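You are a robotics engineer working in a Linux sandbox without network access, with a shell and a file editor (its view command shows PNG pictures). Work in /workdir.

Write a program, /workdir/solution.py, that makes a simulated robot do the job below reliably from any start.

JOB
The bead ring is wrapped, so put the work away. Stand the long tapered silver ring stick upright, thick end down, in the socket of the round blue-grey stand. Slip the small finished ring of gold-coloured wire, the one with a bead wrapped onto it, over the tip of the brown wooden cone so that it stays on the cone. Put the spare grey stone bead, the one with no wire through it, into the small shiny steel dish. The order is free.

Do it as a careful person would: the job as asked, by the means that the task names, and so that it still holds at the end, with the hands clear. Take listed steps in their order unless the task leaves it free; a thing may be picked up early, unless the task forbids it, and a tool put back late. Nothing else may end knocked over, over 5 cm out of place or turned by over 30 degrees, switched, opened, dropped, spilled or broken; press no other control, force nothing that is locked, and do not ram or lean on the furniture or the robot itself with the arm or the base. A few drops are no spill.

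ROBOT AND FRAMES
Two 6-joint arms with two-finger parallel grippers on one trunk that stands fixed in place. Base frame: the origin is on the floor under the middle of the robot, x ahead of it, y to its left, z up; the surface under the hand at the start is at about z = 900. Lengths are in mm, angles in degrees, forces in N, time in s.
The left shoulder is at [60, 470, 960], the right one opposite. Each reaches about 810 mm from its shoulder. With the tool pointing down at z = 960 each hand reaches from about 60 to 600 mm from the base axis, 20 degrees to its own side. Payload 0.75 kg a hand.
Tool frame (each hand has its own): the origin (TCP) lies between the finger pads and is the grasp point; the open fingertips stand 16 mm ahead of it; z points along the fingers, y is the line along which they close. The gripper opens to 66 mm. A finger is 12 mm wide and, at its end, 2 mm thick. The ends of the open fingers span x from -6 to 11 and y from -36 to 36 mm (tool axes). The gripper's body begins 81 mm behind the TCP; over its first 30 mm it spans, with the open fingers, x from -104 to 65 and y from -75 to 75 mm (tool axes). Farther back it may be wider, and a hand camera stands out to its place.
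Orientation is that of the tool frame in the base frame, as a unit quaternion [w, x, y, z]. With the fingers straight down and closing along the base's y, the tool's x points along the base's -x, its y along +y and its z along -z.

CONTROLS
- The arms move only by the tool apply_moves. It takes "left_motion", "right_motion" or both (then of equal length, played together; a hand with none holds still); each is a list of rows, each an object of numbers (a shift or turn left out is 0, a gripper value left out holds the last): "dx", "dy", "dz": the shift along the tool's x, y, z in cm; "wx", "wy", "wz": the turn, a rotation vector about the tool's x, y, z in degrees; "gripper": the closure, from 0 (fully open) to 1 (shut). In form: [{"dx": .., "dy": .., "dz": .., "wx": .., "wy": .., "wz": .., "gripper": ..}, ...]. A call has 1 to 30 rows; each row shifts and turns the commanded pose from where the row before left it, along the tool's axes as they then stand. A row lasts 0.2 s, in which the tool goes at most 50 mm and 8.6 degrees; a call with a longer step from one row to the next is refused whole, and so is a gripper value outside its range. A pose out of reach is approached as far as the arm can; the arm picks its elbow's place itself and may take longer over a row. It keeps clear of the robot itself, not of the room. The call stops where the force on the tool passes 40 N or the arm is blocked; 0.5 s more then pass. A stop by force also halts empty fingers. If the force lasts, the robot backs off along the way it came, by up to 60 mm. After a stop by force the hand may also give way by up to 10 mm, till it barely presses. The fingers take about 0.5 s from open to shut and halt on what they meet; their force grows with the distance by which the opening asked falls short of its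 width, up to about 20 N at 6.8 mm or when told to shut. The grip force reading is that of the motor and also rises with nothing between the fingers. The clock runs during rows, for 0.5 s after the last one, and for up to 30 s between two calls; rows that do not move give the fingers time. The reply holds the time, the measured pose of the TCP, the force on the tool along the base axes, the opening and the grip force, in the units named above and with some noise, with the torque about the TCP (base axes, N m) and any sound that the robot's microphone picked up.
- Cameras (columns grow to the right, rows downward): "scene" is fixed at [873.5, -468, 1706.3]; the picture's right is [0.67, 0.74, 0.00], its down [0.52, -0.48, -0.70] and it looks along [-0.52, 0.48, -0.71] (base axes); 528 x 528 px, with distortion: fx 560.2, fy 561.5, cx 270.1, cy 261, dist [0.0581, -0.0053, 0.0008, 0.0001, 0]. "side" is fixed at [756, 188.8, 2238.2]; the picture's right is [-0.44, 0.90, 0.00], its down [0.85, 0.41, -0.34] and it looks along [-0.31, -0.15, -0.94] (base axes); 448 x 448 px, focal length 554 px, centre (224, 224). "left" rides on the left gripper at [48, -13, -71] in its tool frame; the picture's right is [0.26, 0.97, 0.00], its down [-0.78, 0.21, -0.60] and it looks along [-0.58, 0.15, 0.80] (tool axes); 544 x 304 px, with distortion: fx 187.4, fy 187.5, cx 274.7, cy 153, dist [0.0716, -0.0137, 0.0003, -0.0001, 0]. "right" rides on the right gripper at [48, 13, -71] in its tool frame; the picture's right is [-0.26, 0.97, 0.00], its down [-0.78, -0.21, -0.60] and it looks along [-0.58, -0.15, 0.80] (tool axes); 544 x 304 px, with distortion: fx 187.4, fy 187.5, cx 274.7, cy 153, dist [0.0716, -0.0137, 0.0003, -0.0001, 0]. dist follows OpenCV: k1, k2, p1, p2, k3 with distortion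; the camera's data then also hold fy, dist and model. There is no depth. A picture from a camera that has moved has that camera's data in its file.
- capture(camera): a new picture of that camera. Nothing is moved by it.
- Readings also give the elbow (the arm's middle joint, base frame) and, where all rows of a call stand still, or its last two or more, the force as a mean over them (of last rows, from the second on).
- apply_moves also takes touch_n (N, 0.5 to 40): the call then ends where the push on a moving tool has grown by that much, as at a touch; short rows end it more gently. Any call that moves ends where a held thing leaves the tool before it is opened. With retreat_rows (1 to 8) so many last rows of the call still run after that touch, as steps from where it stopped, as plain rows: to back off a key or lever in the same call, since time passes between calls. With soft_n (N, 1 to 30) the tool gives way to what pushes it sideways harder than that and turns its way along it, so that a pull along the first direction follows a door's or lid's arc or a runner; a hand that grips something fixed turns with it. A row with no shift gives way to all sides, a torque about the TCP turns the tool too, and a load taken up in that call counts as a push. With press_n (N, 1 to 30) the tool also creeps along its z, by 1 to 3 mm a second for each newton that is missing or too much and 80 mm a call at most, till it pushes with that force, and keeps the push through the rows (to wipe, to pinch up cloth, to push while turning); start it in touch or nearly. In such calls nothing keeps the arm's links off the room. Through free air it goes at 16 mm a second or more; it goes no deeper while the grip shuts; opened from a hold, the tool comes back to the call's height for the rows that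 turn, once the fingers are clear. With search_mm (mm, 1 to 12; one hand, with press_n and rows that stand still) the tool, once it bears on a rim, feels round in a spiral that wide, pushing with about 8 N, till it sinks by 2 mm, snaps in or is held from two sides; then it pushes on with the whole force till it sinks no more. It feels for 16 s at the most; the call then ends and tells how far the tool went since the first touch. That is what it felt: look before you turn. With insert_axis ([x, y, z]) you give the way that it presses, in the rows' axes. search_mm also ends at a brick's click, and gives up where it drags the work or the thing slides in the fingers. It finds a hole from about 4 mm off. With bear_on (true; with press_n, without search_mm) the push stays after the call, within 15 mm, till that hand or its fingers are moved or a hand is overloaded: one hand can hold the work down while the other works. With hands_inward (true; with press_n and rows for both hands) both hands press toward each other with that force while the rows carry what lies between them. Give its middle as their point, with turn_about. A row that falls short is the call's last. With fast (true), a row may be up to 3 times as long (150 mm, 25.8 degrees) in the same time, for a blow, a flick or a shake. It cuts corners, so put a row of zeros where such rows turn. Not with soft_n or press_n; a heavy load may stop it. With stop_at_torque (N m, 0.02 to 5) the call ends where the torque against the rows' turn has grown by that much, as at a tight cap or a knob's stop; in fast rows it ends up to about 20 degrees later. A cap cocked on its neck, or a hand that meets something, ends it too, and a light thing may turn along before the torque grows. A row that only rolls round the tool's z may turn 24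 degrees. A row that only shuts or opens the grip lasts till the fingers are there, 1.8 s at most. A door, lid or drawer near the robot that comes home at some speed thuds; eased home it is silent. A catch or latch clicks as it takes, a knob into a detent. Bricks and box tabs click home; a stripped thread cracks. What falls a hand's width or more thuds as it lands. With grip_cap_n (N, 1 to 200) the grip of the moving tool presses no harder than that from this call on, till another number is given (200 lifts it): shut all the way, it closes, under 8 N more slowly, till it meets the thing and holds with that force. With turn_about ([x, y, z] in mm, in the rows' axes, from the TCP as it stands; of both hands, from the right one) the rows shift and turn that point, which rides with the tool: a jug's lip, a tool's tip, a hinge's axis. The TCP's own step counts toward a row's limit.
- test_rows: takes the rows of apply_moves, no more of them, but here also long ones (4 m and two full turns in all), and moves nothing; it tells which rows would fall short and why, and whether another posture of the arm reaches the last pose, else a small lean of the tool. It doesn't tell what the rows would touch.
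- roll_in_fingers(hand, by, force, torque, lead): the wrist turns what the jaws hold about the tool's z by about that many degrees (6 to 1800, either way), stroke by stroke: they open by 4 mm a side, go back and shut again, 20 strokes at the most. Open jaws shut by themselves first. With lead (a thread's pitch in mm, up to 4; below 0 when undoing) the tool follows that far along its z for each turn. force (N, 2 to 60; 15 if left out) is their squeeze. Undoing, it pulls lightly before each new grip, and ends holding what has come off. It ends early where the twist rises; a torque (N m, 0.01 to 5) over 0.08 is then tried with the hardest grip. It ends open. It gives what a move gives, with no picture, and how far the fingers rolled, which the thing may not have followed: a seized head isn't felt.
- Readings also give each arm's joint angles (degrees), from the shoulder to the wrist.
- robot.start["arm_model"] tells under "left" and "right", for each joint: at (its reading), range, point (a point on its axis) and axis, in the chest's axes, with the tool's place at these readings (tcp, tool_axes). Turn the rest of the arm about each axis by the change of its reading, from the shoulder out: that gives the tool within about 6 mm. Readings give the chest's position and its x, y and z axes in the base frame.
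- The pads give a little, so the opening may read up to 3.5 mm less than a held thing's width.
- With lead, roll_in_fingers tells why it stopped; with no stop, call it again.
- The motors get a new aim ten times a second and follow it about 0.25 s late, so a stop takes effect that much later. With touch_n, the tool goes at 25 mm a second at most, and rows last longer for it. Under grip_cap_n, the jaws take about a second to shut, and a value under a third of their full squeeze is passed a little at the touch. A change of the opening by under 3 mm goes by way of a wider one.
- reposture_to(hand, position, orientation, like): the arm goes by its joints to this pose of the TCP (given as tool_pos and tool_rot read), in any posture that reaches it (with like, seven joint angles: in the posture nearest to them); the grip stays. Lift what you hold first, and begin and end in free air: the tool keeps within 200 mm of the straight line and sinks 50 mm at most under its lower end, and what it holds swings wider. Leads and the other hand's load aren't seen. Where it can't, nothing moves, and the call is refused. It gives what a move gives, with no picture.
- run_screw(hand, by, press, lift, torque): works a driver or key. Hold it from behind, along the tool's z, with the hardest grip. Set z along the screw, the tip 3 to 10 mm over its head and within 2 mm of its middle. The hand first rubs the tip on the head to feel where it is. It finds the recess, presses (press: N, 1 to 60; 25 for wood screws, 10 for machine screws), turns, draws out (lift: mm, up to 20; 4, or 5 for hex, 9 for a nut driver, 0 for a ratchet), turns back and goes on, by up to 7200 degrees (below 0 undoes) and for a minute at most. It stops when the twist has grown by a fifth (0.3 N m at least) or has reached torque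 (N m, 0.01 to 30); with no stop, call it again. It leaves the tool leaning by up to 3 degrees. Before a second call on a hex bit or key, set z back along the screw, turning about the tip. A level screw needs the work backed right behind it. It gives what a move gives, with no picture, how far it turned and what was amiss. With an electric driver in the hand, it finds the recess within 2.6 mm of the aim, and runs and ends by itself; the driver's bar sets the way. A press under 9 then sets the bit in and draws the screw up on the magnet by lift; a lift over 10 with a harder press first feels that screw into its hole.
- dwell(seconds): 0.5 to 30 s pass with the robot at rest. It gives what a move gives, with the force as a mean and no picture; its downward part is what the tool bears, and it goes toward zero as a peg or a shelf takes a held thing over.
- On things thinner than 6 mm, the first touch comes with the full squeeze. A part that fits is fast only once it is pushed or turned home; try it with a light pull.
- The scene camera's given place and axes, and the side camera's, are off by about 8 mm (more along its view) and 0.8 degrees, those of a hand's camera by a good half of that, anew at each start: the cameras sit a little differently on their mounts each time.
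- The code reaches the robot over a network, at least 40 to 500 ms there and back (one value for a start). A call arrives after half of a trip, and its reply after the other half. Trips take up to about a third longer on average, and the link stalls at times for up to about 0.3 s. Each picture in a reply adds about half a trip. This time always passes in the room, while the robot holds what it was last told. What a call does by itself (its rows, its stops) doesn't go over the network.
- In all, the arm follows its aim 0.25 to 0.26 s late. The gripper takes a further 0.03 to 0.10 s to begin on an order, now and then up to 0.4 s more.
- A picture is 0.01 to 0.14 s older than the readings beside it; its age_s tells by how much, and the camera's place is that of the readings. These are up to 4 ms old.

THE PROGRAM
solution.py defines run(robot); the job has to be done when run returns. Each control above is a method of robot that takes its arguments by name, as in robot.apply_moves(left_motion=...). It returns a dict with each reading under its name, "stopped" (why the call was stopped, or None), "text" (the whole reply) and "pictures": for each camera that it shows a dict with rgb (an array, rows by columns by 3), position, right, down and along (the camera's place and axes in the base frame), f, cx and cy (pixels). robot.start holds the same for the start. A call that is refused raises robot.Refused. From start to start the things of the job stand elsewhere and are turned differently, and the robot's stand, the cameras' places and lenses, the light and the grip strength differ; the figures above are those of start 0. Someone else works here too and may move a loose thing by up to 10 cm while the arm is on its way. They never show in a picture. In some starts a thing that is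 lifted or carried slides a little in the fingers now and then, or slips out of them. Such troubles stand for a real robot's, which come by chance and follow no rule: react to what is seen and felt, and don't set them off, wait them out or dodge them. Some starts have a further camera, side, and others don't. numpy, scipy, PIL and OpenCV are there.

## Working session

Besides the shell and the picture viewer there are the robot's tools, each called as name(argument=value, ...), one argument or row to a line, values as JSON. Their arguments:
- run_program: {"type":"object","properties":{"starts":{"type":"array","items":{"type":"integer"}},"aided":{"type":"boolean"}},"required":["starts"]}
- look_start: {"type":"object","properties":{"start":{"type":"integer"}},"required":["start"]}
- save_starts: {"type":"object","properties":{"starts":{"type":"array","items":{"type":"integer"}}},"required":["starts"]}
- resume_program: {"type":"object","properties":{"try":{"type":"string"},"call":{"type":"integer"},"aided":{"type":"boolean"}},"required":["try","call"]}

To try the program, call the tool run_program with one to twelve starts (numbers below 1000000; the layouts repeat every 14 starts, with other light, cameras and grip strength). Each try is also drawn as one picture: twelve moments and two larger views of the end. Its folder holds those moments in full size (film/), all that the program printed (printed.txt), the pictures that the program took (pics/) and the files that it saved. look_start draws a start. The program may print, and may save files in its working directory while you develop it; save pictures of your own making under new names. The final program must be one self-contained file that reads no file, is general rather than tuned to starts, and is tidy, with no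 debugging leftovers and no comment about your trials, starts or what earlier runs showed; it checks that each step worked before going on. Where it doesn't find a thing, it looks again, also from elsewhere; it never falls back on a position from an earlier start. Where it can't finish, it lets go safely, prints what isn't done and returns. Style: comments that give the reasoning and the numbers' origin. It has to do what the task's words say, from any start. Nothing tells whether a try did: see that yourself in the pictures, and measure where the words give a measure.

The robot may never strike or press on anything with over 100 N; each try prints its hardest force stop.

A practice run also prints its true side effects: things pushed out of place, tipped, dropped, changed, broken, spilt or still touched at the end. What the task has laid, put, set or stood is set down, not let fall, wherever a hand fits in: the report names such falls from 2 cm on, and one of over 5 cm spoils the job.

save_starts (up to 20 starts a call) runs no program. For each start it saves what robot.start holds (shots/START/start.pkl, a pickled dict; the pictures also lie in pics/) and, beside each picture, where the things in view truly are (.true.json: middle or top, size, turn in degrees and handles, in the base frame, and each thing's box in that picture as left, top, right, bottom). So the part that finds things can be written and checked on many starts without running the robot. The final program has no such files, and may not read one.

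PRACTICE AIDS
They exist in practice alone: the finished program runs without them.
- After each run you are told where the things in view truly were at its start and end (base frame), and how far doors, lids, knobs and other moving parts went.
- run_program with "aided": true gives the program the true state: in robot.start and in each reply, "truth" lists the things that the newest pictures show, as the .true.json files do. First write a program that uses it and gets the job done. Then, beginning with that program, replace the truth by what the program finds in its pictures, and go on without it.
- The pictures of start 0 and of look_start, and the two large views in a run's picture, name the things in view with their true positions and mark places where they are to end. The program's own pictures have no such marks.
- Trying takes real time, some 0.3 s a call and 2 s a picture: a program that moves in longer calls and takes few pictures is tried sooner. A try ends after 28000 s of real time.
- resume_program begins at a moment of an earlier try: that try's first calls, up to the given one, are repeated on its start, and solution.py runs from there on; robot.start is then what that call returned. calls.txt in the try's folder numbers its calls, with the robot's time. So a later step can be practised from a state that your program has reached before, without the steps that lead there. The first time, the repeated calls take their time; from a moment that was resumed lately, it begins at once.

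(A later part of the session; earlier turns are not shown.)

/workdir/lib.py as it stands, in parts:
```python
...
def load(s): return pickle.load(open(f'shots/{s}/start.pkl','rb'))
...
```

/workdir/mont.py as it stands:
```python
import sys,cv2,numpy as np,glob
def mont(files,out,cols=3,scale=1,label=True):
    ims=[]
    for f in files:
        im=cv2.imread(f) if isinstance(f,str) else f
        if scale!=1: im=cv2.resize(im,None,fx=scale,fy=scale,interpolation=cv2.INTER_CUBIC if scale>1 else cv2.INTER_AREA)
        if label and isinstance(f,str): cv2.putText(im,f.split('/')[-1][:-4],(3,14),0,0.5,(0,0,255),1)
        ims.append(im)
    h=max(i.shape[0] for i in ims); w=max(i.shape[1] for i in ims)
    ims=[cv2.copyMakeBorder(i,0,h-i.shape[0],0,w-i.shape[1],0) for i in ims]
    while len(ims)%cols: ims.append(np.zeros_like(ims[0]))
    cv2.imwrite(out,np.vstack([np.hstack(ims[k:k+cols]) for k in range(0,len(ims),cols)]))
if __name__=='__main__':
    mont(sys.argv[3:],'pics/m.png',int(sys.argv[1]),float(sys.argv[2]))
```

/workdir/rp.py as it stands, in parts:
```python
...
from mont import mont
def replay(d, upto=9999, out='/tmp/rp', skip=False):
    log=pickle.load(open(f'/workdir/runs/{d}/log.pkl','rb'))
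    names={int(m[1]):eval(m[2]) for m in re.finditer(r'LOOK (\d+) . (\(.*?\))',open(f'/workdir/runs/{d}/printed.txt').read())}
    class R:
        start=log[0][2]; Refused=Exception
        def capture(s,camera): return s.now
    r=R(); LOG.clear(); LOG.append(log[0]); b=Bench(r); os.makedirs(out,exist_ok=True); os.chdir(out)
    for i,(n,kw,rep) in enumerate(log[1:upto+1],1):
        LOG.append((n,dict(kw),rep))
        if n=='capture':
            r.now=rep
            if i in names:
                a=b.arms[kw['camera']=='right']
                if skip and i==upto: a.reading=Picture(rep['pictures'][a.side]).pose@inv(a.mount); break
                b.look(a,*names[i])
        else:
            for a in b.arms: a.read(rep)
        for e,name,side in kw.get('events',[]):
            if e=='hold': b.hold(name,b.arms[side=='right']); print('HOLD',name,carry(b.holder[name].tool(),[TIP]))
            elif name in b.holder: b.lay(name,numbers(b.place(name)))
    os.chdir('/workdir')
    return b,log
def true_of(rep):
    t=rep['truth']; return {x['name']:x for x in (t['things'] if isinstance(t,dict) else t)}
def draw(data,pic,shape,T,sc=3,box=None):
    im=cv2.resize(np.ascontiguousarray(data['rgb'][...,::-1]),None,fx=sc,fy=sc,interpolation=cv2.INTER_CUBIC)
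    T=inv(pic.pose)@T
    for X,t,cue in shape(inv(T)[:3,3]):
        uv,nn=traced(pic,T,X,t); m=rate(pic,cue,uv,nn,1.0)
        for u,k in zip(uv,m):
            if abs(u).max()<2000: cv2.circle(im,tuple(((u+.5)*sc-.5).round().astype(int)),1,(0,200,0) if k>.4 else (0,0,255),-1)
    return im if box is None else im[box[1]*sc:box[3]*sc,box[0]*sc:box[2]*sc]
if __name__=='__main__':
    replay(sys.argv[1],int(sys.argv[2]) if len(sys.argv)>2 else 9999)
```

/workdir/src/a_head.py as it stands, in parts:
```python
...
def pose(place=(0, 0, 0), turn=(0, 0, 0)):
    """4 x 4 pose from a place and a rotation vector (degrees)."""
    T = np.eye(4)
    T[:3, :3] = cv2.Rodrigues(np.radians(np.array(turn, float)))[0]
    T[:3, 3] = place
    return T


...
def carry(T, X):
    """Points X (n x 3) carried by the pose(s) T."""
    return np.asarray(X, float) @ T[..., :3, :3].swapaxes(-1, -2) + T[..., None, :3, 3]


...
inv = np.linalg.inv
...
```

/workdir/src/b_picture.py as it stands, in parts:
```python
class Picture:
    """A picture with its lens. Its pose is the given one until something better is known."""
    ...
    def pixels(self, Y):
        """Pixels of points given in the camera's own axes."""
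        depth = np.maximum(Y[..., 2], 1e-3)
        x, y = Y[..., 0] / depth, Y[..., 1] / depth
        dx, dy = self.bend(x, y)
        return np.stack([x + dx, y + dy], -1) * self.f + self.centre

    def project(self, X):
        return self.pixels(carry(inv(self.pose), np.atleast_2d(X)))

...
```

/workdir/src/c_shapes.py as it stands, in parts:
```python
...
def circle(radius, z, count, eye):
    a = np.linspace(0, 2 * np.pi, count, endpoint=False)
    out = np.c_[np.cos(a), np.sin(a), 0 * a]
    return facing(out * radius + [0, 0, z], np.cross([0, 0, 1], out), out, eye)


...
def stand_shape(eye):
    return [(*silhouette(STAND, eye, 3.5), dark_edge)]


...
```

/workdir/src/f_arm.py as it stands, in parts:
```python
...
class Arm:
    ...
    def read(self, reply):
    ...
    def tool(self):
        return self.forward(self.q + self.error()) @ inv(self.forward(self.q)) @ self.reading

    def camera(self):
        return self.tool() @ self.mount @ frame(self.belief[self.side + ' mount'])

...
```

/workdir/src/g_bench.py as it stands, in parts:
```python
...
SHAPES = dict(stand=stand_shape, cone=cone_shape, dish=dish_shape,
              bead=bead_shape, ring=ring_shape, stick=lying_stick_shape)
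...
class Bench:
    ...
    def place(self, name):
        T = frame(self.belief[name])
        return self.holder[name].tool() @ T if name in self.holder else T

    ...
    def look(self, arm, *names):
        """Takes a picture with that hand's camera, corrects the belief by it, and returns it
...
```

```bash
cd /workdir && kill -- -$(cat /tmp/bash_jobs.1000/39eb11e9bad2/pid); sleep 1; time timeout 200 python3 rp.py 009_start1 40 | cut -c1-200
```

```text
  LOOK 3 l ('cone',) ok 1.2s fing:0.89 [m2 d3.8 n56 r0.32] stand*:0.49 cone*:0.66 [m1 d1.4 n69 r0.30]
  LOOK 5 l ('stand',) ok 1.1s stand*:0.92 [m0 d0.2 n89 r0.18] cone:0.87 [m0 d3.3 n77 r0.18] dish*:0.65 stand*:0.91
  LOOK 8 r ('stand',) ok 1.1s fing:0.97 [m3 d5.3 n60 r0.45] stand:0.70 [m1 d8.4 n80 r0.30] cone:0.83 [m1 d4.7 n85 r0.28] dish*:0.66 stand*:0.70
  LOOK 10 r ('stick',) ok 2.3s lying_stick*:0.77 lying_stick*:0.77 lying_stick*:0.49 lying_stick*:0.49 lying_stick*:0.41 [m0 d0.9 n68 r0.65]
  LOOK 12 r ('dish',) ok 0.8s dish*:0.87 [m0 d1.0 n72 r0.32]
  LOOK 14 r ('bead',) ok 0.8s dish:0.82 [m1 d1.7 n72 r0.52] bead*:0.75 [m0 d0.2 n48 r0.54]
  LOOK 16 r ('bead',) ok 1.1s dish:0.02 bead:0.70 [m3 d1.5 n47 r0.66]
  LOOK 20 r ('bead',) ok 0.9s dish:0.00 bead:0.53 [m2 d0.9 n41 r0.74]
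HOLD bead [[ 287.14 -402.57  898.69]]
HOLD bead [[ 287.14 -402.57  898.69]]
HOLD bead [[ 287.14 -402.57  898.69]]
HOLD bead [[ 287.14 -402.57  898.69]]
HOLD bead [[ 287.14 -402.57  898.69]]
HOLD bead [[ 287.14 -402.57  898.69]]
HOLD bead [[ 287.14 -402.57  898.69]]
HOLD bead [[ 287.14 -402.57  898.69]]
HOLD bead [[ 287.14 -402.57  898.69]]
HOLD bead [[ 287.14 -402.57  898.69]]
HOLD bead [[ 287.14 -402.57  898.69]]
HOLD bead [[ 287.14 -402.57  898.69]]
HOLD bead [[ 287.14 -402.57  898.69]]
HOLD bead [[ 287.14 -402.57  898.69]]
HOLD bead [[ 287.14 -402.57  898.69]]
HOLD bead [[ 287.14 -402.57  898.69]]
HOLD bead [[ 287.14 -402.57  898.69]]
HOLD bead [[ 287.14 -402.57  898.69]]
HOLD bead [[ 287.14 -402.57  898.69]]
HOLD bead [[ 287.14 -402.57  898.69]]
HOLD bead [[ 287.14 -402.57  898.69]]
HOLD bead [[ 287.14 -402.57  898.69]]
HOLD bead [[ 287.14 -402.57  898.69]]
HOLD bead [[ 287.14 -402.57  898.69]]
HOLD bead [[ 287.14 -402.57  898.69]]
HOLD bead [[ 287.14 -402.57  898.69]]
HOLD bead [[ 287.14 -402.57  898.69]]
HOLD bead [[ 287.14 -402.57  898.69]]
HOLD bead [[ 287.14 -402.57  898.69]]
HOLD bead [[ 287.14 -402.57  898.69]]
HOLD bead [[ 287.14 -402.57  898.69]]
HOLD bead [[ 287.14 -402.57  898.69]]
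HOLD bead [[ 287.14 -402.57  898.69]]
HOLD bead [[ 287.14 -402.57  898.69]]
HOLD bead [[ 287.14 -402.57  898.69]]
HOLD bead [[ 287.14 -402.57  898.69]]
HOLD bead [[ 287.14 -402.57  898.69]]
HOLD bead [[ 287.14 -402.57  898.69]]
HOLD bead [[ 287.14 -402.57  898.69]]
HOLD bead [[ 287.14 -402.57  898.69]]
HOLD bead [[ 287.14 -402.57  898.69]]
HOLD bead [[ 287.14 -402.57  898.69]]
HOLD bead [[ 287.14 -402.57  898.69]]
HOLD bead [[ 287.14 -402.57  898.69]]
HOLD bead [[ 287.14 -402.57  898.69]]
HOLD bead [[ 287.14 -402.57  898.69]]
HOLD bead [[ 287.14 -402.57  898.69]]
HOLD bead [[ 287.14 -402.57  898.69]]
HOLD bead [[ 287.14 -402.57  898.69]]
HOLD bead [[ 287.14 -402.57  898.69]]
HOLD bead [[ 287.14 -402.57  898.69]]
HOLD bead [[ 287.14 -402.57  898.69]]
HOLD bead [[ 287.14 -402.57  898.69]]
HOLD bead [[ 287.14 -402.57  898.69]]
HOLD bead [[ 287.14 -402.57  898.69]]
HOLD bead [[ 287.14 -402.57  898.69]]
HOLD bead [[ 287.14 -402.57  898.69]]
HOLD bead [[ 287.14 -402.57  898.69]]
HOLD bead [[ 287.14 -402.57  898.69]]
HOLD bead [[ 287.14 -402.57  898.69]]
HOLD bead [[ 287.14 -402.57  898.69]]
HOLD bead [[ 287.14 -402.57  898.69]]
HOLD bead [[ 287.14 -402.57  898.69]]
HOLD bead [[ 287.14 -402.57  898.69]]
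HOLD bead [[ 287.14 -402.57  898.69]]
HOLD bead [[ 287.14 -402.57  898.69]]
HOLD bead [[ 287.14 -402.57  898.69]]
HOLD bead [[ 287.14 -402.57  898.69]]
HOLD bead [[ 287.14 -402.57  898.69]]
HOLD bead [[ 287.14 -402.57  898.69]]
HOLD bead [[ 287.14 -402.57  898.69]]
HOLD bead [[ 287.14 -402.57  898.69]]
HOLD bead [[ 287.14 -402.57  898.69]]
HOLD bead [[ 287.14 -402.57  898.69]]
HOLD bead [[ 287.14 -402.57  898.69]]
HOLD bead [[ 287.14 -402.57  898.69]]
HOLD bead [[ 287.14 -402.57  898.69]]
HOLD bead [[ 287.14 -402.57  898.69]]
HOLD bead [[ 287.14 -402.57  898.69]]
HOLD bead [[ 287.14 -402.57  898.69]]
HOLD bead [[ 287.14 -402.57  898.69]]
HOLD bead [[ 287.14 -402.57  898.69]]
HOLD bead [[ 287.14 -402.57  898.69]]
HOLD bead [[ 287.14 -402.57  898.69]]
HOLD bead [[ 287.14 -402.57  898.69]]
HOLD bead [[ 287.14 -402.57  898.69]]
HOLD bead [[ 287.14 -402.57  898.69]]
HOLD bead [[ 287.14 -402.57  898.69]]
HOLD bead [[ 287.14 -402.57  898.69]]
HOLD bead [[ 287.14 -402.57  898.69]]
HOLD bead [[ 287.14 -402.57  898.69]]
HOLD bead [[ 287.14 -402.57  898.69]]
HOLD bead [[ 287.14 -402.57  898.69]]
HOLD bead [[ 287.14 -402.57  898.69]]
HOLD bead [[ 287.14 -402.57  898.69]]
HOLD bead [[ 287.14 -402.57  898.69]]
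HOLD bead [[ 287.14 -402.57  898.69]]
HOLD bead [[ 287.14 -402.57  898.69]]
HOLD bead [[ 287.14 -402.57  898.69]]
HOLD bead [[ 287.14 -402.57  898.69]]
HOLD bead [[ 287.14 -402.57  898.69]]
HOLD bead [[ 287.14 -402.57  898.69]]
HOLD bead [[ 287.14 -402.57  898.69]]
HOLD bead [[ 287.14 -402.57  898.69]]
HOLD bead [[ 287.14 -402.57  898.69]]
HOLD bead [[ 287.14 -402.57  898.69]]
HOLD bead [[ 287.14 -402.57  898.69]]
HOLD bead [[ 287.14 -402.57  898.69]]
HOLD bead [[ 287.14 -402.57  898.69]]
HOLD bead [[ 287.14 -402.57  898.69]]
HOLD bead [[ 287.14 -402.57  898.69]]
HOLD bead [[ 287.14 -402.57  898.69]]
HOLD bead [[ 287.14 -402.57  898.69]]
HOLD bead [[ 287.14 -402.57  898.69]]
HOLD bead [[ 287.14 -402.57  898.69]]
HOLD bead [[ 287.14 -402.57  898.69]]
HOLD bead [[ 287.14 -402.57  898.69]]
HOLD bead [[ 287.14 -402.57  898.69]]
HOLD bead [[ 287.14 -402.57  898.69]]
HOLD bead [[ 287.14 -402.57  898.69]]
HOLD bead [[ 287.14 -402.57  898.69]]
HOLD bead [[ 287.14 -402.57  898.69]]
HOLD bead [[ 287.14 -402.57  898.69]]
HOLD bead [[ 287.14 -402.57  898.69]]
HOLD bead [[ 287.14 -402.57  898.69]]
HOLD bead [[ 287.14 -402.57  898.69]]
HOLD bead [[ 287.14 -402.57  898.69]]
HOLD bead [[ 287.14 -402.57  898.69]]
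HOLD bead [[ 287.14 -402.57  898.69]]
HOLD bead [[ 287.14 -402.57  898.69]]
HOLD bead [[ 287.14 -402.57  898.69]]
HOLD bead [[ 287.14 -402.57  898.69]]
HOLD bead [[ 287.14 -402.57  898.69]]
HOLD bead [[ 287.14 -402.57  898.69]]
HOLD bead [[ 287.14 -402.57  898.69]]
HOLD bead [[ 287.14 -402.57  898.69]]
HOLD bead [[ 287.14 -402.57  898.69]]
HOLD bead [[ 287.14 -402.57  898.69]]
HOLD bead [[ 287.14 -402.57  898.69]]
HOLD bead [[ 287.14 -402.57  898.69]]
HOLD bead [[ 287.14 -402.57  898.69]]
HOLD bead [[ 287.14 -402.57  898.69]]
HOLD bead [[ 287.14 -402.57  898.69]]
HOLD bead [[ 287.14 -402.57  898.69]]
HOLD bead [[ 287.14 -402.57  898.69]]
HOLD bead [[ 287.14 -402.57  898.69]]
HOLD bead [[ 287.14 -402.57  898.69]]
HOLD bead [[ 287.14 -402.57  898.69]]
HOLD bead [[ 287.14 -402.57  898.69]]
HOLD bead [[ 287.14 -402.57  898.69]]
HOLD bead [[ 287.14 -402.57  898.69]]
HOLD bead [[ 287.14 -402.57  898.69]]
HOLD bead [[ 287.14 -402.57  898.69]]
HOLD bead [[ 287.14 -402.57  898.69]]
HOLD bead [[ 287.14 -402.57  898.69]]
HOLD bead [[ 287.14 -402.57  898.69]]
HOLD bead [[ 287.14 -402.57  898.69]]
HOLD bead [[ 287.14 -402.57  898.69]]
HOLD bead [[ 287.14 -402.57  898.69]]
HOLD bead [[ 287.14 -402.57  898.69]]
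HOLD bead [[ 287.14 -402.57  898.69]]
HOLD bead [[ 287.14 -402.57  898.69]]
HOLD bead [[ 287.14 -402.57  898.69]]
HOLD bead [[ 287.14 -402.57  898.69]]
HOLD bead [[ 287.14 -402.57  898.69]]
HOLD bead [[ 287.14 -402.57  898.69]]
HOLD bead [[ 287.14 -402.57  898.69]]
HOLD bead [[ 287.14 -402.57  898.69]]
HOLD bead [[ 287.14 -402.57  898.69]]
HOLD bead [[ 287.14 -402.57  898.69]]
HOLD bead [[ 287.14 -402.57  898.69]]
HOLD bead [[ 287.14 -402.57  898.69]]
HOLD bead [[ 287.14 -402.57  898.69]]
HOLD bead [[ 287.14 -402.57  898.69]]
HOLD bead [[ 287.14 -402.57  898.69]]
HOLD bead [[ 287.14 -402.57  898.69]]
HOLD bead [[ 287.14 -402.57  898.69]]
HOLD bead [[ 287.14 -402.57  898.69]]
HOLD bead [[ 287.14 -402.57  898.69]]
HOLD bead [[ 287.14 -402.57  898.69]]
HOLD bead [[ 287.14 -402.57  898.69]]
HOLD bead [[ 287.14 -402.57  898.69]]
HOLD bead [[ 287.14 -402.57  898.69]]
HOLD bead [[ 287.14 -402.57  898.69]]
HOLD bead [[ 287.14 -402.57  898.69]]
HOLD bead [[ 287.14 -402.57  898.69]]
HOLD bead [[ 287.14 -402.57  898.69]]
HOLD bead [[ 287.14 -402.57  898.69]]
HOLD bead [[ 287.14 -402.57  898.69]]
HOLD bead [[ 287.14 -402.57  898.69]]
HOLD bead [[ 287.14 -402.57  898.69]]
HOLD bead [[ 287.14 -402.57  898.69]]
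HOLD bead [[ 287.14 -402.57  898.69]]
HOLD bead [[ 287.14 -402.57  898.69]]
HOLD bead [[ 287.14 -402.57  898.69]]
HOLD bead [[ 287.14 -402.57  898.69]]
HOLD bead [[ 287.14 -402.57  898.69]]
HOLD bead [[ 287.14 -402.57  898.69]]
HOLD bead [[ 287.14 -402.57  898.69]]
HOLD bead [[ 287.14 -402.57  898.69]]
HOLD bead [[ 287.14 -402.57  898.69]]
HOLD bead [[ 287.14 -402.57  898.69]]
HOLD bead [[ 287.14 -402.57  898.69]]
HOLD bead [[ 287.14 -402.57  898.69]]
HOLD bead [[ 287.14 -402.57  898.69]]
HOLD bead [[ 287.14 -402.57  898.69]]
HOLD bead [[ 287.14 -402.57  898.69]]
HOLD bead [[ 287.14 -402.57  898.69]]
HOLD bead [[ 287.14 -402.57  898.69]]
HOLD bead [[ 287.14 -402.57  898.69]]
HOLD bead [[ 287.14 -402.57  898.69]]
HOLD bead [[ 287.14 -402.57  898.69]]
HOLD bead [[ 287.14 -402.57  898.69]]
HOLD bead [[ 287.14 -402.57  898.69]]
HOLD bead [[ 287.14 -402.57  898.69]]
HOLD bead [[ 287.14 -402.57  898.69]]
HOLD bead [[ 287.14 -402.57  898.69]]
HOLD bead [[ 287.14 -402.57  898.69]]
HOLD bead [[ 287.14 -402.57  898.69]]
HOLD bead [[ 287.14 -402.57  898.69]]
HOLD bead [[ 287.14 -402.57  898.69]]
HOLD bead [[ 287.14 -402.57  898.69]]
HOLD bead [[ 287.14 -402.57  898.69]]
HOLD bead [[ 287.14 -402.57  898.69]]
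HOLD bead [[ 287.14 -402.57  898.69]]
HOLD bead [[ 287.14 -402.57  898.69]]
HOLD bead [[ 287.14 -402.57  898.69]]
HOLD bead [[ 287.14 -402.57  898.69]]
HOLD bead [[ 287.14 -402.57  898.69]]
HOLD bead [[ 287.14 -402.57  898.69]]
HOLD bead [[ 287.14 -402.57  898.69]]
HOLD bead [[ 287.14 -402.57  898.69]]
HOLD bead [[ 287.14 -402.57  898.69]]
HOLD bead [[ 287.14 -402.57  898.69]]
HOLD bead [[ 287.14 -402.57  898.69]]
HOLD bead [[ 287.14 -402.57  898.69]]
HOLD bead [[ 287.14 -402.57  898.69]]
HOLD bead [[ 287.14 -402.57  898.69]]
HOLD bead [[ 287.14 -402.57  898.69]]
HOLD bead [[ 287.14 -402.57  898.69]]
HOLD bead [[ 287.14 -402.57  898.69]]
HOLD bead [[ 287.14 -402.57  898.69]]
HOLD bead [[ 287.14 -402.57  898.69]]
HOLD bead [[ 287.14 -402.57  898.69]]
HOLD bead [[ 287.14 -402.57  898.69]]
HOLD bead [[ 287.14 -402.57  898.69]]
HOLD bead [[ 287.14 -402.57  898.69]]
HOLD bead [[ 287.14 -402.57  898.69]]
HOLD bead [[ 287.14 -402.57  898.69]]
HOLD bead [[ 287.14 -402.57  898.69]]
HOLD bead [[ 287.14 -402.57  898.69]]
HOLD bead [[ 287.14 -402.57  898.69]]
HOLD bead [[ 287.14 -402.57  898.69]]
HOLD bead [[ 287.14 -402.57  898.69]]
HOLD bead [[ 287.14 -402.57  898.69]]
HOLD bead [[ 287.14 -402.57  898.69]]
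HOLD bead [[ 287.14 -402.57  898.69]]
HOLD bead [[ 287.14 -402.57  898.69]]
HOLD bead [[ 287.14 -402.57  898.69]]
HOLD bead [[ 287.14 -402.57  898.69]]
HOLD bead [[ 287.14 -402.57  898.69]]
HOLD bead [[ 287.14 -402.57  898.69]]
HOLD bead [[ 287.14 -402.57  898.69]]
HOLD bead [[ 287.14 -402.57  898.69]]
HOLD bead [[ 287.14 -402.57  898.69]]
HOLD bead [[ 287.14 -402.57  898.69]]
HOLD bead [[ 287.14 -402.57  898.69]]
HOLD bead [[ 287.14 -402.57  898.69]]
HOLD bead [[ 287.14 -402.57  898.69]]
HOLD bead [[ 287.14 -402.57  898.69]]
HOLD bead [[ 287.14 -402.57  898.69]]
HOLD bead [[ 287.14 -402.57  898.69]]
HOLD bead [[ 287.14 -402.57  898.69]]
HOLD bead [[ 287.14 -402.57  898.69]]
HOLD bead [[ 287.14 -402.57  898.69]]
HOLD bead [[ 287.14 -402.57  898.69]]
HOLD bead [[ 287.14 -402.57  898.69]]
HOLD bead [[ 287.14 -402.57  898.69]]
HOLD bead [[ 287.14 -402.57  898.69]]
HOLD bead [[ 287.14 -402.57  898.69]]
HOLD bead [[ 287.14 -402.57  898.69]]
HOLD bead [[ 287.14 -402.57  898.69]]
HOLD bead [[ 287.14 -402.57  898.69]]
HOLD bead [[ 287.14 -402.57  898.69]]
HOLD bead [[ 287.14 -402.57  898.69]]
HOLD bead [[ 287.14 -402.57  898.69]]
HOLD bead [[ 287.14 -402.57  898.69]]
HOLD bead [[ 287.14 -402.57  898.69]]
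HOLD bead [[ 287.14 -402.57  898.69]]
HOLD bead [[ 287.14 -402.57  898.69]]
HOLD bead [[ 287.14 -402.57  898.69]]
HOLD bead [[ 287.14 -402.57  898.69]]
HOLD bead [[ 287.14 -402.57  898.69]]
HOLD bead [[ 287.14 -402.57  898.69]]
HOLD bead [[ 287.14 -402.57  898.69]]
HOLD bead [[ 287.14 -402.57  898.69]]
HOLD bead [[ 287.14 -402.57  898.69]]
HOLD bead [[ 287.14 -402.57  898.69]]
HOLD bead [[ 287.14 -402.57  898.69]]
HOLD bead [[ 287.14 -402.57  898.69]]
HOLD bead [[ 287.14 -402.57  898.69]]
HOLD bead [[ 287.14 -402.57  898.69]]
HOLD bead [[ 287.14 -402.57  898.69]]
HOLD bead [[ 287.14 -402.57  898.69]]
HOLD bead [[ 287.14 -402.57  898.69]]
HOLD bead [[ 287.14 -402.57  898.69]]
HOLD bead [[ 287.14 -402.57  898.69]]
HOLD bead [[ 287.14 -402.57  898.69]]
HOLD bead [[ 287.14 -402.57  898.69]]
HOLD bead [[ 287.14 -402.57  898.69]]
HOLD bead [[ 287.14 -402.57  898.69]]
HOLD bead [[ 287.14 -402.57  898.69]]
HOLD bead [[ 287.14 -402.57  898.69]]
HOLD bead [[ 287.14 -402.57  898.69]]
HOLD bead [[ 287.14 -402.57  898.69]]
HOLD bead [[ 287.14 -402.57  898.69]]
HOLD bead [[ 287.14 -402.57  898.69]]
HOLD bead [[ 287.14 -402.57  898.69]]
HOLD bead [[ 287.14 -402.57  898.69]]
HOLD bead [[ 287.14 -402.57  898.69]]
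HOLD bead [[ 287.14 -402.57  898.69]]
HOLD bead [[ 287.14 -402.57  898.69]]
HOLD bead [[ 287.14 -402.57  898.69]]
HOLD bead [[ 287.14 -402.57  898.69]]
HOLD bead [[ 287.14 -402.57  898.69]]
HOLD bead [[ 287.14 -402.57  898.69]]
HOLD bead [[ 287.14 -402.57  898.69]]
HOLD bead [[ 287.14 -402.57  898.69]]
HOLD bead [[ 287.14 -402.57  898.69]]
HOLD bead [[ 287.14 -402.57  898.69]]
HOLD bead [[ 287.14 -402.57  898.69]]
HOLD bead [[ 287.14 -402.57  898.69]]
HOLD bead [[ 287.14 -402.57  898.69]]
HOLD bead [[ 287.14 -402.57  898.69]]
HOLD bead [[ 287.14 -402.57  898.69]]
HOLD bead [[ 287.14 -402.57  898.69]]
HOLD bead [[ 287.14 -402.57  898.69]]
HOLD bead [[ 287.14 -402.57  898.69]]
HOLD bead [[ 287.14 -402.57  898.69]]
HOLD bead [[ 287.14 -402.57  898.69]]
HOLD bead [[ 287.14 -402.57  898.69]]
HOLD bead [[ 287.14 -402.57  898.69]]
HOLD bead [[ 287.14 -402.57  898.69]]
HOLD bead [[ 287.14 -402.57  898.69]]
HOLD bead [[ 287.14 -402.57  898.69]]
HOLD bead [[ 287.14 -402.57  898.69]]
HOLD bead [[ 287.14 -402.57  898.69]]
HOLD bead [[ 287.14 -402.57  898.69]]
HOLD bead [[ 287.14 -402.57  898.69]]
HOLD bead [[ 287.14 -402.57  898.69]]
HOLD bead [[ 287.14 -402.57  898.69]]
HOLD bead [[ 287.14 -402.57  898.69]]
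HOLD bead [[ 287.14 -402.57  898.69]]
HOLD bead [[ 287.14 -402.57  898.69]]
HOLD bead [[ 287.14 -402.57  898.69]]
HOLD bead [[ 287.14 -402.57  898.69]]
HOLD bead [[ 287.14 -402.57  898.69]]
HOLD bead [[ 287.14 -402.57  898.69]]
HOLD bead [[ 287.14 -402.57  898.69]]
HOLD bead [[ 287.14 -402.57  898.69]]
HOLD bead [[ 287.14 -402.57  898.69]]
HOLD bead [[ 287.14 -402.57  898.69]]
HOLD bead [[ 287.14 -402.57  898.69]]
HOLD bead [[ 287.14 -402.57  898.69]]
HOLD bead [[ 287.14 -402.57  898.69]]
HOLD bead [[ 287.14 -402.57  898.69]]
HOLD bead [[ 287.14 -402.57  898.69]]
HOLD bead [[ 287.14 -402.57  898.69]]
HOLD bead [[ 287.14 -402.57  898.69]]
HOLD bead [[ 287.14 -402.57  898.69]]
HOLD bead [[ 287.14 -402.57  898.69]]
HOLD bead [[ 287.14 -402.57  898.69]]
HOLD bead [[ 287.14 -402.57  898.69]]
HOLD bead [[ 287.14 -402.57  898.69]]
< truncated lines 383-103490 >
...02.57  898.69]]
HOLD bead [[ 287.14 -402.57  898.69]]
HOLD bead [[ 287.14 -402.57  898.69]]
HOLD bead [[ 287.14 -402.57  898.69]]
HOLD bead [[ 287.14 -402.57  898.69]]
HOLD bead [[ 287.14 -402.57  898.69]]
HOLD bead [[ 287.14 -402.57  898.69]]
HOLD bead [[ 287.14 -402.57  898.69]]
HOLD bead [[ 287.14 -402.57  898.69]]
HOLD bead [[ 287.14 -402.57  898.69]]
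HOLD bead [[ 287.14 -402.57  898.69]]
HOLD bead [[ 287.14 -402.57  898.69]]
HOLD bead [[ 287.14 -402.57  898.69]]
HOLD bead [[ 287.14 -402.57  898.69]]
HOLD bead [[ 287.14 -402.57  898.69]]
HOLD bead [[ 287.14 -402.57  898.69]]
HOLD bead [[ 287.14 -402.57  898.69]]
HOLD bead [[ 287.14 -402.57  898.69]]
HOLD bead [[ 287.14 -402.57  898.69]]
HOLD bead [[ 287.14 -402.57  898.69]]
HOLD bead [[ 287.14 -402.57  898.69]]
HOLD bead [[ 287.14 -402.57  898.69]]
HOLD bead [[ 287.14 -402.57  898.69]]
HOLD bead [[ 287.14 -402.57  898.69]]
HOLD bead [[ 287.14 -402.57  898.69]]
HOLD bead [[ 287.14 -402.57  898.69]]
HOLD bead [[ 287.14 -402.57  898.69]]
HOLD bead [[ 287.14 -402.57  898.69]]
HOLD bead [[ 287.14 -402.57  898.69]]
HOLD bead [[ 287.14 -402.57  898.69]]
HOLD bead [[ 287.14 -402.57  898.69]]
HOLD bead [[ 287.14 -402.57  898.69]]
HOLD bead [[ 287.14 -402.57  898.69]]
HOLD bead [[ 287.14 -402.57  898.69]]
HOLD bead [[ 287.14 -402.57  898.69]]
HOLD bead [[ 287.14 -402.57  898.69]]
HOLD bead [[ 287.14 -402.57  898.69]]
HOLD bead [[ 287.14 -402.57  898.69]]
HOLD bead [[ 287.14 -402.57  898.69]]
HOLD bead [[ 287.14 -402.57  898.69]]
HOLD bead [[ 287.14 -402.57  898.69]]
HOLD bead [[ 287.14 -402.57  898.69]]
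HOLD bead [[ 287.14 -402.57  898.69]]
HOLD bead [[ 287.14 -402.57  898.69]]
HOLD bead [[ 287.14 -402.57  898.69]]
HOLD bead [[ 287.14 -402.57  898.69]]
HOLD bead [[ 287.14 -402.57  898.69]]
HOLD bead [[ 287.14 -402.57  898.69]]
HOLD bead [[ 287.14 -402.57  898.69]]
HOLD bead [[ 287.14 -402.57  898.69]]
HOLD bead [[ 287.14 -402.57  898.69]]
HOLD bead [[ 287.14 -402.57  898.69]]
HOLD bead [[ 287.14 -402.57  898.69]]
HOLD bead [[ 287.14 -402.57  898.69]]
HOLD bead [[ 287.14 -402.57  898.69]]
HOLD bead [[ 287.14 -402.57  898.69]]
HOLD bead [[ 287.14 -402.57  898.69]]
HOLD bead [[ 287.14 -402.57  898.69]]
HOLD bead [[ 287.14 -402.57  898.69]]
HOLD bead [[ 287.14 -402.57  898.69]]
HOLD bead [[ 287.14 -402.57  898.69]]
HOLD bead [[ 287.14 -402.57  898.69]]
HOLD bead [[ 287.14 -402.57  898.69]]
HOLD bead [[ 287.14 -402.57  898.69]]
HOLD bead [[ 287.14 -402.57  898.69]]
HOLD bead [[ 287.14 -402.57  898.69]]
HOLD bead [[ 287.14 -402.57  898.69]]
HOLD bead [[ 287.14 -402.57  898.69]]
HOLD bead [[ 287.14 -402.57  898.69]]
HOLD bead [[ 287.14 -402.57  898.69]]
HOLD bead [[ 287.14 -402.57  898.69]]
HOLD bead [[ 287.14 -402.57  898.69]]
HOLD bead [[ 287.14 -402.57  898.69]]
HOLD bead [[ 287.14 -402.57  898.69]]
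HOLD bead [[ 287.14 -402.57  898.69]]
HOLD bead [[ 287.14 -402.57  898.69]]
HOLD bead [[ 287.14 -402.57  898.69]]
HOLD bead [[ 287.14 -402.57  898.69]]
HOLD bead [[ 287.14 -402.57  898.69]]
HOLD bead [[ 287.14 -402.57  898.69]]
HOLD bead [[ 287.14 -402.57  898.69]]
HOLD bead [[ 287.14 -402.57  898.69]]
HOLD bead [[ 287.14 -402.57  898.69]]
HOLD bead [[ 287.14 -402.57  898.69]]
HOLD bead [[ 287.14 -402.57  898.69]]
HOLD bead [[ 287.14 -402.57  898.69]]
HOLD bead [[ 287.14 -402.57  898.69]]
HOLD bead [[ 287.14 -402.57  898.69]]
HOLD bead [[ 287.14 -402.57  898.69]]
HOLD bead [[ 287.14 -402.57  898.69]]
HOLD bead [[ 287.14 -402.57  898.69]]
HOLD bead [[ 287.14 -402.57  898.69]]
HOLD bead [[ 287.14 -402.57  898.69]]
HOLD bead [[ 287.14 -402.57  898.69]]
HOLD bead [[ 287.14 -402.57  898.69]]
HOLD bead [[ 287.14 -402.57  898.69]]
HOLD bead [[ 287.14 -402.57  898.69]]
HOLD bead [[ 287.14 -402.57  898.69]]
HOLD bead [[ 287.14 -402.57  898.69]]
HOLD bead [[ 287.14 -402.57  898.69]]
HOLD bead [[ 287.14 -402.57  898.69]]
HOLD bead [[ 287.14 -402.57  898.69]]
HOLD bead [[ 287.14 -402.57  898.69]]
HOLD bead [[ 287.14 -402.57  898.69]]
HOLD bead [[ 287.14 -402.57  898.69]]
HOLD bead [[ 287.14 -402.57  898.69]]
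HOLD bead [[ 287.14 -402.57  898.69]]
HOLD bead [[ 287.14 -402.57  898.69]]
HOLD bead [[ 287.14 -402.57  898.69]]
HOLD bead [[ 287.14 -402.57  898.69]]
HOLD bead [[ 287.14 -402.57  898.69]]
HOLD bead [[ 287.14 -402.57  898.69]]
HOLD bead [[ 287.14 -402.57  898.69]]
HOLD bead [[ 287.14 -402.57  898.69]]
HOLD bead [[ 287.14 -402.57  898.69]]
HOLD bead [[ 287.14 -402.57  898.69]]
HOLD bead [[ 287.14 -402.57  898.69]]
HOLD bead [[ 287.14 -402.57  898.69]]
HOLD bead [[ 287.14 -402.57  898.69]]
HOLD bead [[ 287.14 -402.57  898.69]]
HOLD bead [[ 287.14 -402.57  898.69]]
HOLD bead [[ 287.14 -402.57  898.69]]
HOLD bead [[ 287.14 -402.57  898.69]]
HOLD bead [[ 287.14 -402.57  898.69]]
HOLD bead [[ 287.14 -402.57  898.69]]
HOLD bead [[ 287.14 -402.57  898.69]]
HOLD bead [[ 287.14 -402.57  898.69]]
HOLD bead [[ 287.14 -402.57  898.69]]
HOLD bead [[ 287.14 -402.57  898.69]]
HOLD bead [[ 287.14 -402.57  898.69]]
HOLD bead [[ 287.14 -402.57  898.69]]
HOLD bead [[ 287.14 -402.57  898.69]]
HOLD bead [[ 287.14 -402.57  898.69]]
HOLD bead [[ 287.14 -402.57  898.69]]
HOLD bead [[ 287.14 -402.57  898.69]]
HOLD bead [[ 287.14 -402.57  898.69]]
HOLD bead [[ 287.14 -402.57  898.69]]
HOLD bead [[ 287.14 -402.57  898.69]]
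HOLD bead [[ 287.14 -402.57  898.69]]
HOLD bead [[ 287.14 -402.57  898.69]]
HOLD bead [[ 287.14 -402.57  898.69]]
HOLD bead [[ 287.14 -402.57  898.69]]
HOLD bead [[ 287.14 -402.57  898.69]]
HOLD bead [[ 287.14 -402.57  898.69]]
HOLD bead [[ 287.14 -402.57  898.69]]
HOLD bead [[ 287.14 -402.57  898.69]]
HOLD bead [[ 287.14 -402.57  898.69]]
HOLD bead [[ 287.14 -402.57  898.69]]
HOLD bead [[ 287.14 -402.57  898.69]]
HOLD bead [[ 287.14 -402.57  898.69]]
HOLD bead [[ 287.14 -402.57  898.69]]
HOLD bead [[ 287.14 -402.57  898.69]]
HOLD bead [[ 287.14 -402.57  898.69]]
HOLD bead [[ 287.14 -402.57  898.69]]
HOLD bead [[ 287.14 -402.57  898.69]]
HOLD bead [[ 287.14 -402.57  898.69]]
HOLD bead [[ 287.14 -402.57  898.69]]
HOLD bead [[ 287.14 -402.57  898.69]]
HOLD bead [[ 287.14 -402.57  898.69]]
HOLD bead [[ 287.14 -402.57  898.69]]
HOLD bead [[ 287.14 -402.57  898.69]]
HOLD bead [[ 287.14 -402.57  898.69]]
HOLD bead [[ 287.14 -402.57  898.69]]
HOLD bead [[ 287.14 -402.57  898.69]]
HOLD bead [[ 287.14 -402.57  898.69]]
HOLD bead [[ 287.14 -402.57  898.69]]
HOLD bead [[ 287.14 -402.57  898.69]]
HOLD bead [[ 287.14 -402.57  898.69]]
HOLD bead [[ 287.14 -402.57  898.69]]
HOLD bead [[ 287.14 -402.57  898.69]]
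HOLD bead [[ 287.14 -402.57  898.69]]
HOLD bead [[ 287.14 -402.57  898.69]]
HOLD bead [[ 287.14 -402.57  898.69]]
HOLD bead [[ 287.14 -402.57  898.69]]
HOLD bead [[ 287.14 -402.57  898.69]]
HOLD bead [[ 287.14 -402.57  898.69]]
HOLD bead [[ 287.14 -402.57  898.69]]
HOLD bead [[ 287.14 -402.57  898.69]]
HOLD bead [[ 287.14 -402.57  898.69]]
HOLD bead [[ 287.14 -402.57  898.69]]
HOLD bead [[ 287.14 -402.57  898.69]]
HOLD bead [[ 287.14 -402.57  898.69]]
HOLD bead [[ 287.14 -402.57  898.69]]
HOLD bead [[ 287.14 -402.57  898.69]]
HOLD bead [[ 287.14 -402.57  898.69]]
HOLD bead [[ 287.14 -402.57  898.69]]
HOLD bead [[ 287.14 -402.57  898.69]]
HOLD bead [[ 287.14 -402.57  898.69]]
HOLD bead [[ 287.14 -402.57  898.69]]
HOLD bead [[ 287.14 -402.57  898.69]]
HOLD bead [[ 287.14 -402.57  898.69]]
HOLD bead [[ 287.14 -402.57  898.69]]
HOLD bead [[ 287.14 -402.57  898.69]]
HOLD bead [[ 287.14 -402.57  898.69]]
HOLD bead [[ 287.14 -402.57  898.69]]
HOLD bead [[ 287.14 -402.57  898.69]]
HOLD bead [[ 287.14 -402.57  898.69]]
HOLD bead [[ 287.14 -402.57  898.69]]
HOLD bead [[ 287.14 -402.57  898.69]]
HOLD bead [[ 287.14 -402.57  898.69]]
HOLD bead [[ 287.14 -402.57  898.69]]
HOLD bead [[ 287.14 -402.57  898.69]]
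HOLD bead [[ 287.14 -402.57  898.69]]
HOLD bead [[ 287.14 -402.57  898.69]]
HOLD bead [[ 287.14 -402.57  898.69]]
HOLD bead [[ 287.14 -402.57  898.69]]
HOLD bead [[ 287.14 -402.57  898.69]]
HOLD bead [[ 287.14 -402.57  898.69]]
HOLD bead [[ 287.14 -402.57  898.69]]
HOLD bead [[ 287.14 -402.57  898.69]]
HOLD bead [[ 287.14 -402.57  898.69]]
HOLD bead [[ 287.14 -402.57  898.69]]
HOLD bead [[ 287.14 -402.57  898.69]]
HOLD bead [[ 287.14 -402.57  898.69]]
HOLD bead [[ 287.14 -402.57  898.69]]
HOLD bead [[ 287.14 -402.57  898.69]]
HOLD bead [[ 287.14 -402.57  898.69]]
HOLD bead [[ 287.14 -402.57  898.69]]
HOLD bead [[ 287.14 -402.57  898.69]]
HOLD bead [[ 287.14 -402.57  898.69]]
HOLD bead [[ 287.14 -402.57  898.69]]
HOLD bead [[ 287.14 -402.57  898.69]]
HOLD bead [[ 287.14 -402.57  898.69]]
HOLD bead [[ 287.14 -402.57  898.69]]
HOLD bead [[ 287.14 -402.57  898.69]]
HOLD bead [[ 287.14 -402.57  898.69]]
HOLD bead [[ 287.14 -402.57  898.69]]
HOLD bead [[ 287.14 -402.57  898.69]]
HOLD bead [[ 287.14 -402.57  898.69]]
HOLD bead [[ 287.14 -402.57  898.69]]
HOLD bead [[ 287.14 -402.57  898.69]]
HOLD bead [[ 287.14 -402.57  898.69]]
HOLD bead [[ 287.14 -402.57  898.69]]
HOLD bead [[ 287.14 -402.57  898.69]]
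HOLD bead [[ 287.14 -402.57  898.69]]
HOLD bead [[ 287.14 -402.57  898.69]]
HOLD bead [[ 287.14 -402.57  898.69]]
HOLD bead [[ 287.14 -402.57  898.69]]
HOLD bead [[ 287.14 -402.57  898.69]]
HOLD bead [[ 287.14 -402.57  898.69]]
HOLD bead [[ 287.14 -402.57  898.69]]
HOLD bead [[ 287.14 -402.57  898.69]]
HOLD bead [[ 287.14 -402.57  898.69]]
HOLD bead [[ 287.14 -402.57  898.69]]
HOLD bead [[ 287.14 -402.57  898.69]]
HOLD bead [[ 287.14 -402.57  898.69]]
HOLD bead [[ 287.14 -402.57  898.69]]
HOLD bead [[ 287.14 -402.57  898.69]]
HOLD bead [[ 287.14 -402.57  898.69]]
HOLD bead [[ 287.14 -402.57  898.69]]
HOLD bead [[ 287.14 -402.57  898.69]]
HOLD bead [[ 287.14 -402.57  898.69]]
HOLD bead [[ 287.14 -402.57  898.69]]
HOLD bead [[ 287.14 -402.57  898.69]]
HOLD bead [[ 287.14 -402.57  898.69]]
HOLD bead [[ 287.14 -402.57  898.69]]
HOLD bead [[ 287.14 -402.57  898.69]]
HOLD bead [[ 287.14 -402.57  898.69]]
HOLD bead [[ 287.14 -402.57  898.69]]
HOLD bead [[ 287.14 -402.57  898.69]]
HOLD bead [[ 287.14 -402.57  898.69]]
HOLD bead [[ 287.14 -402.57  898.69]]
HOLD bead [[ 287.14 -402.57  898.69]]
HOLD bead [[ 287.14 -402.57  898.69]]
HOLD bead [[ 287.14 -402.57  898.69]]
HOLD bead [[ 287.14 -402.57  898.69]]
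HOLD bead [[ 287.14 -402.57  898.69]]
HOLD bead [[ 287.14 -402.57  898.69]]
HOLD bead [[ 287.14 -402.57  898.69]]
HOLD bead [[ 287.14 -402.57  898.69]]
HOLD bead [[ 287.14 -402.57  898.69]]
HOLD bead [[ 287.14 -402.57  898.69]]
HOLD bead [[ 287.14 -402.57  898.69]]
HOLD bead [[ 287.14 -402.57  898.69]]
HOLD bead [[ 287.14 -402.57  898.69]]
HOLD bead [[ 287.14 -402.57  898.69]]
HOLD bead [[ 287.14 -402.57  898.69]]
HOLD bead [[ 287.14 -402.57  898.69]]
HOLD bead [[ 287.14 -402.57  898.69]]
HOLD bead [[ 287.14 -402.57  898.69]]
HOLD bead [[ 287.14 -402.57  898.69]]
HOLD bead [[ 287.14 -402.57  898.69]]
HOLD bead [[ 287.14 -402.57  898.69]]
HOLD bead [[ 287.14 -402.57  898.69]]
HOLD bead [[ 287.14 -402.57  898.69]]
HOLD bead [[ 287.14 -402.57  898.69]]
HOLD bead [[ 287.14 -402.57  898.69]]
HOLD bead [[ 287.14 -402.57  898.69]]
HOLD bead [[ 287.14 -402.57  898.69]]
HOLD bead [[ 287.14 -402.57  898.69]]
HOLD bead [[ 287.14 -402.57  898.69]]
HOLD bead [[ 287.14 -402.57  898.69]]
HOLD bead [[ 287.14 -402.57  898.69]]
HOLD bead [[ 287.14 -402.57  898.69]]
HOLD bead [[ 287.14 -402.57  898.69]]
HOLD bead [[ 287.14 -402.57  898.69]]
HOLD bead [[ 287.14 -402.57  898.69]]
HOLD bead [[ 287.14 -402.57  898.69]]
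HOLD bead [[ 287.14 -402.57  898.69]]
HOLD bead [[ 287.14 -402.57  898.69]]
HOLD bead [[ 287.14 -402.57  898.69]]
HOLD bead [[ 287.14 -402.57  898.69]]
HOLD bead [[ 287.14 -402.57  898.69]]
HOLD bead [[ 287.14 -402.57  898.69]]
HOLD bead [[ 287.14 -402.57  898.69]]
HOLD bead [[ 287.14 -402.57  898.69]]
HOLD bead [[ 287.14 -402.57  898.69]]
HOLD bead [[ 287.14 -402.57  898.69]]
HOLD bead [[ 287.14 -402.57  898.69]]
HOLD bead [[ 287.14 -402.57  898.69]]
HOLD bead [[ 287.14 -402.57  898.69]]
HOLD bead [[ 287.14 -402.57  898.69]]
HOLD bead [[ 287.14 -402.57  898.69]]
HOLD bead [[ 287.14 -402.57  898.69]]
HOLD bead [[ 287.14 -402.57  898.69]]
HOLD bead [[ 287.14 -402.57  898.69]]
HOLD bead [[ 287.14 -402.57  898.69]]
HOLD bead [[ 287.14 -402.57  898.69]]
HOLD bead [[ 287.14 -402.57  898.69]]
HOLD bead [[ 287.14 -402.57  898.69]]
HOLD bead [[ 287.14 -402.57  898.69]]
HOLD bead [[ 287.14 -402.57  898.69]]
HOLD bead [[ 287.14 -402.57  898.69]]
HOLD bead [[ 287.14 -402.57  898.69]]
HOLD bead [[ 287.14 -402.57  898.69]]
HOLD bead [[ 287.14 -402.57  898.69]]
HOLD bead [[ 287.14 -402.57  898.69]]
HOLD bead [[ 287.14 -402.57  898.69]]
HOLD bead [[ 287.14 -402.57  898.69]]
HOLD bead [[ 287.14 -402.57  898.69]]
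HOLD bead [[ 287.14 -402.57  898.69]]
HOLD bead [[ 287.14 -402.57  898.69]]
HOLD bead [[ 287.14 -402.57  898.69]]
HOLD bead [[ 287.14 -402.57  898.69]]
HOLD bead [[ 287.14 -402.57  898.69]]
HOLD bead [[ 287.14 -402.57  898.69]]
HOLD bead [[ 287.14 -402.57  898.69]]
HOLD bead [[ 287.14 -402.57  898.69]]
HOLD bead [[ 287.14 -402.57  898.69]]
HOLD bead [[ 287.14 -402.57  898.69]]
HOLD bead [[ 287.14 -402.57  898.69]]
HOLD bead [[ 287.14 -402.57  898.69]]
HOLD bead [[ 287.14 -402.57  898.69]]
HOLD bead [[ 287.14 -402.57  898.69]]
HOLD bead [[ 287.14 -402.57  898.69]]
HOLD bead [[ 287.14 -402.57  898.69]]
HOLD bead [[ 287.14 -402.57  898.69]]
HOLD bead [[ 287.14 -402.57  898.69]]
HOLD bead [[ 287.14 -402.57  898.69]]
HOLD bead [[ 287.14 -402.57  898.69]]
HOLD bead [[ 287.14 -402.57  898.69]]
HOLD bead [[ 287.14 -402.57  898.69]]
HOLD bead [[ 287.14 -402.57  898.69]]
HOLD bead [[ 287.14 -402.57  898.69]]
HOLD bead [[ 287.14 -402.57  898.69]]
HOLD bead [[ 287.14 -402.57  898.69]]
HOLD bead [[ 287.14 -402.57  898.69]]
HOLD bead [[ 287.14 -402.57  898.69]]
HOLD bead [[ 287.14 -402.57  898.69]]
HOLD bead [[ 287.14 -402.57  898.69]]
HOLD bead [[ 287.14 -402.57  898.69]]
HOLD bead [[ 287.14 -402.57  898.69]]
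HOLD bead [[ 287.14 -402.57  898.69]]
HOLD bead [[ 287.14 -402.57  898.69]]
HOLD bead [[ 287.14 -402.57  898.69]]
HOLD bead [[ 287.14 -402.57  898.69]]
HOLD bead [[ 287.14 -402.57  898.69]]
HOLD bead [[ 287.14 -402.57  898.69]]
HOLD bead [[ 287.14 -402.57  898.69]]
HOLD bead [[ 287.14 -402.57  898.69]]
HOLD bead [[ 287.14 -402.57  898.69]]
HOLD bead [[ 287.14 -402.57  898.69]]
HOLD bead [[ 287.14 -402.57  898.69]]
HOLD bead [[ 287.14 -402.57  898.69]]
HOLD bead [[ 287.14 -402.57  898.69]]
HOLD bead [[ 287.14 -402.57  898.69]]
HOLD bead [[ 287.14 -402.57  898.69]]
HOLD bead [[ 287.14 -402.57  898.69]]
HOLD bead [[ 287.14 -402.57  898.69]]
HOLD bead [[ 287.14 -402.57  898.69]]
HOLD bead [[ 287.14 -402.57  898.69]]
HOLD bead [[ 287.14 -402.57  898.69]]
HOLD bead [[ 287.14 -402.57  898.69]]
HOLD bead [[ 287.14 -402.57  898.69]]
HOLD bead [[ 287.14 -402.57  898.69]]
HOLD bead [[ 287.14 -402.57  898.69]]
HOLD bead [[ 287.14 -402.57  898.69]]
HOLD bead [[ 287.14 -402.57  898.69]]
HOLD bead [[ 287.14 -402.57  898.69]]
HOLD bead [[ 287.14 -402.57  898.69]]
HOLD bead [[ 287.14 -402.57  898.69]]
HOLD bead [[ 287.14 -402.57  898.69]]
HOLD bead [[ 287.14 -402.57  898.69]]
HOLD bead [[ 287.14 -402.57  898.69]]
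real	3m20.021s
user	3m14.738s
sys	0m0.566s
```

```bash
cd /workdir && python3 - <<'E'
s=open('rp.py').read()
s=s.replace("def replay(d, upto=9999, out='/tmp/rp', skip=False):","def replay(d, upto=9999, out='/tmp/rp', skip=False, each=None):")
s=s.replace("LOG.append((n,dict(kw),rep))","LOG.append((n,{},rep))")
s=s.replace("                b.look(a,*names[i])\n","                b.look(a,*names[i])\n                if each: each(i,b,a,rep)\n")
open('rp.py','w').write(s)
E
cat > t9.py <<'E'
exec(open('rp.py').read().split("if __name__")[0])
import io, contextlib
D={}
def each(i,b,a,rep):
    D[i]=dict(data=rep['pictures'][a.side],cam=a.camera(),truth=true_of(rep),tools=[x.tool() for x in b.arms],side=a.side,**{n:b.place(n) for n in SHAPES if n in b.belief})
with contextlib.redirect_stdout(io.StringIO()): b,log=replay('009_start1',each=each)
pickle.dump(D,open('/workdir/D1.pkl','wb'))
E
time timeout 300 python3 t9.py | head; cat > t10.py <<'E'
exec(open('rp.py').read().split("if __name__")[0])
D=pickle.load(open('D1.pkl','rb')); ims=[]
for i in (87,106,98,119):
    d=D[i]; pic=Picture(d['data']); pic.pose=d['cam']
    c=pic.project(carry(d['stick'],[(55,0,0)]))[0].astype(int); box=(c[0]-30,c[1]-75,c[0]+30,c[1]+75)
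    im=draw(d['data'],pic,raised_stick_shape,d['stick'],8)
    T=inv(pic.pose)@d['stand']
    for X in (circle(13.5,60,40,inv(T)[:3,3])[0],circle(18.5,60,40,inv(T)[:3,3])[0],stand_shape(inv(T)[:3,3])[0][0]):
        for u in pic.pixels(carry(T,X)): cv2.circle(im,tuple(((u+.5)*8-.5).round().astype(int)),1,(255,255,0),-1)
    ims.append(im[box[1]*8:box[3]*8,box[0]*8:box[2]*8])
    print(i,pic.pose[:3,3],d['stand'][:3,3],d['stick'][:3,3])
cv2.imwrite('pics/m.png',np.hstack(ims))
E
timeout 100 python3 t10.py | head
```

```text
87 [ 338.69  123.47 1059.19] [364.76 -69.45 899.84] [358.33 -78.7  990.48]
106 [ 202.15   34.41 1058.03] [365.22 -70.27 899.86] [366.37 -68.81 969.01]
98 [ 340.38  119.29 1057.31] [364.95 -70.15 899.86] [364.32 -69.94 958.19]
119 [ 202.25   33.29 1059.8 ] [365.63 -70.39 899.83] [367.46 -68.95 958.59]
real	1m0.179s
user	0m52.756s
sys	0m1.735s
```

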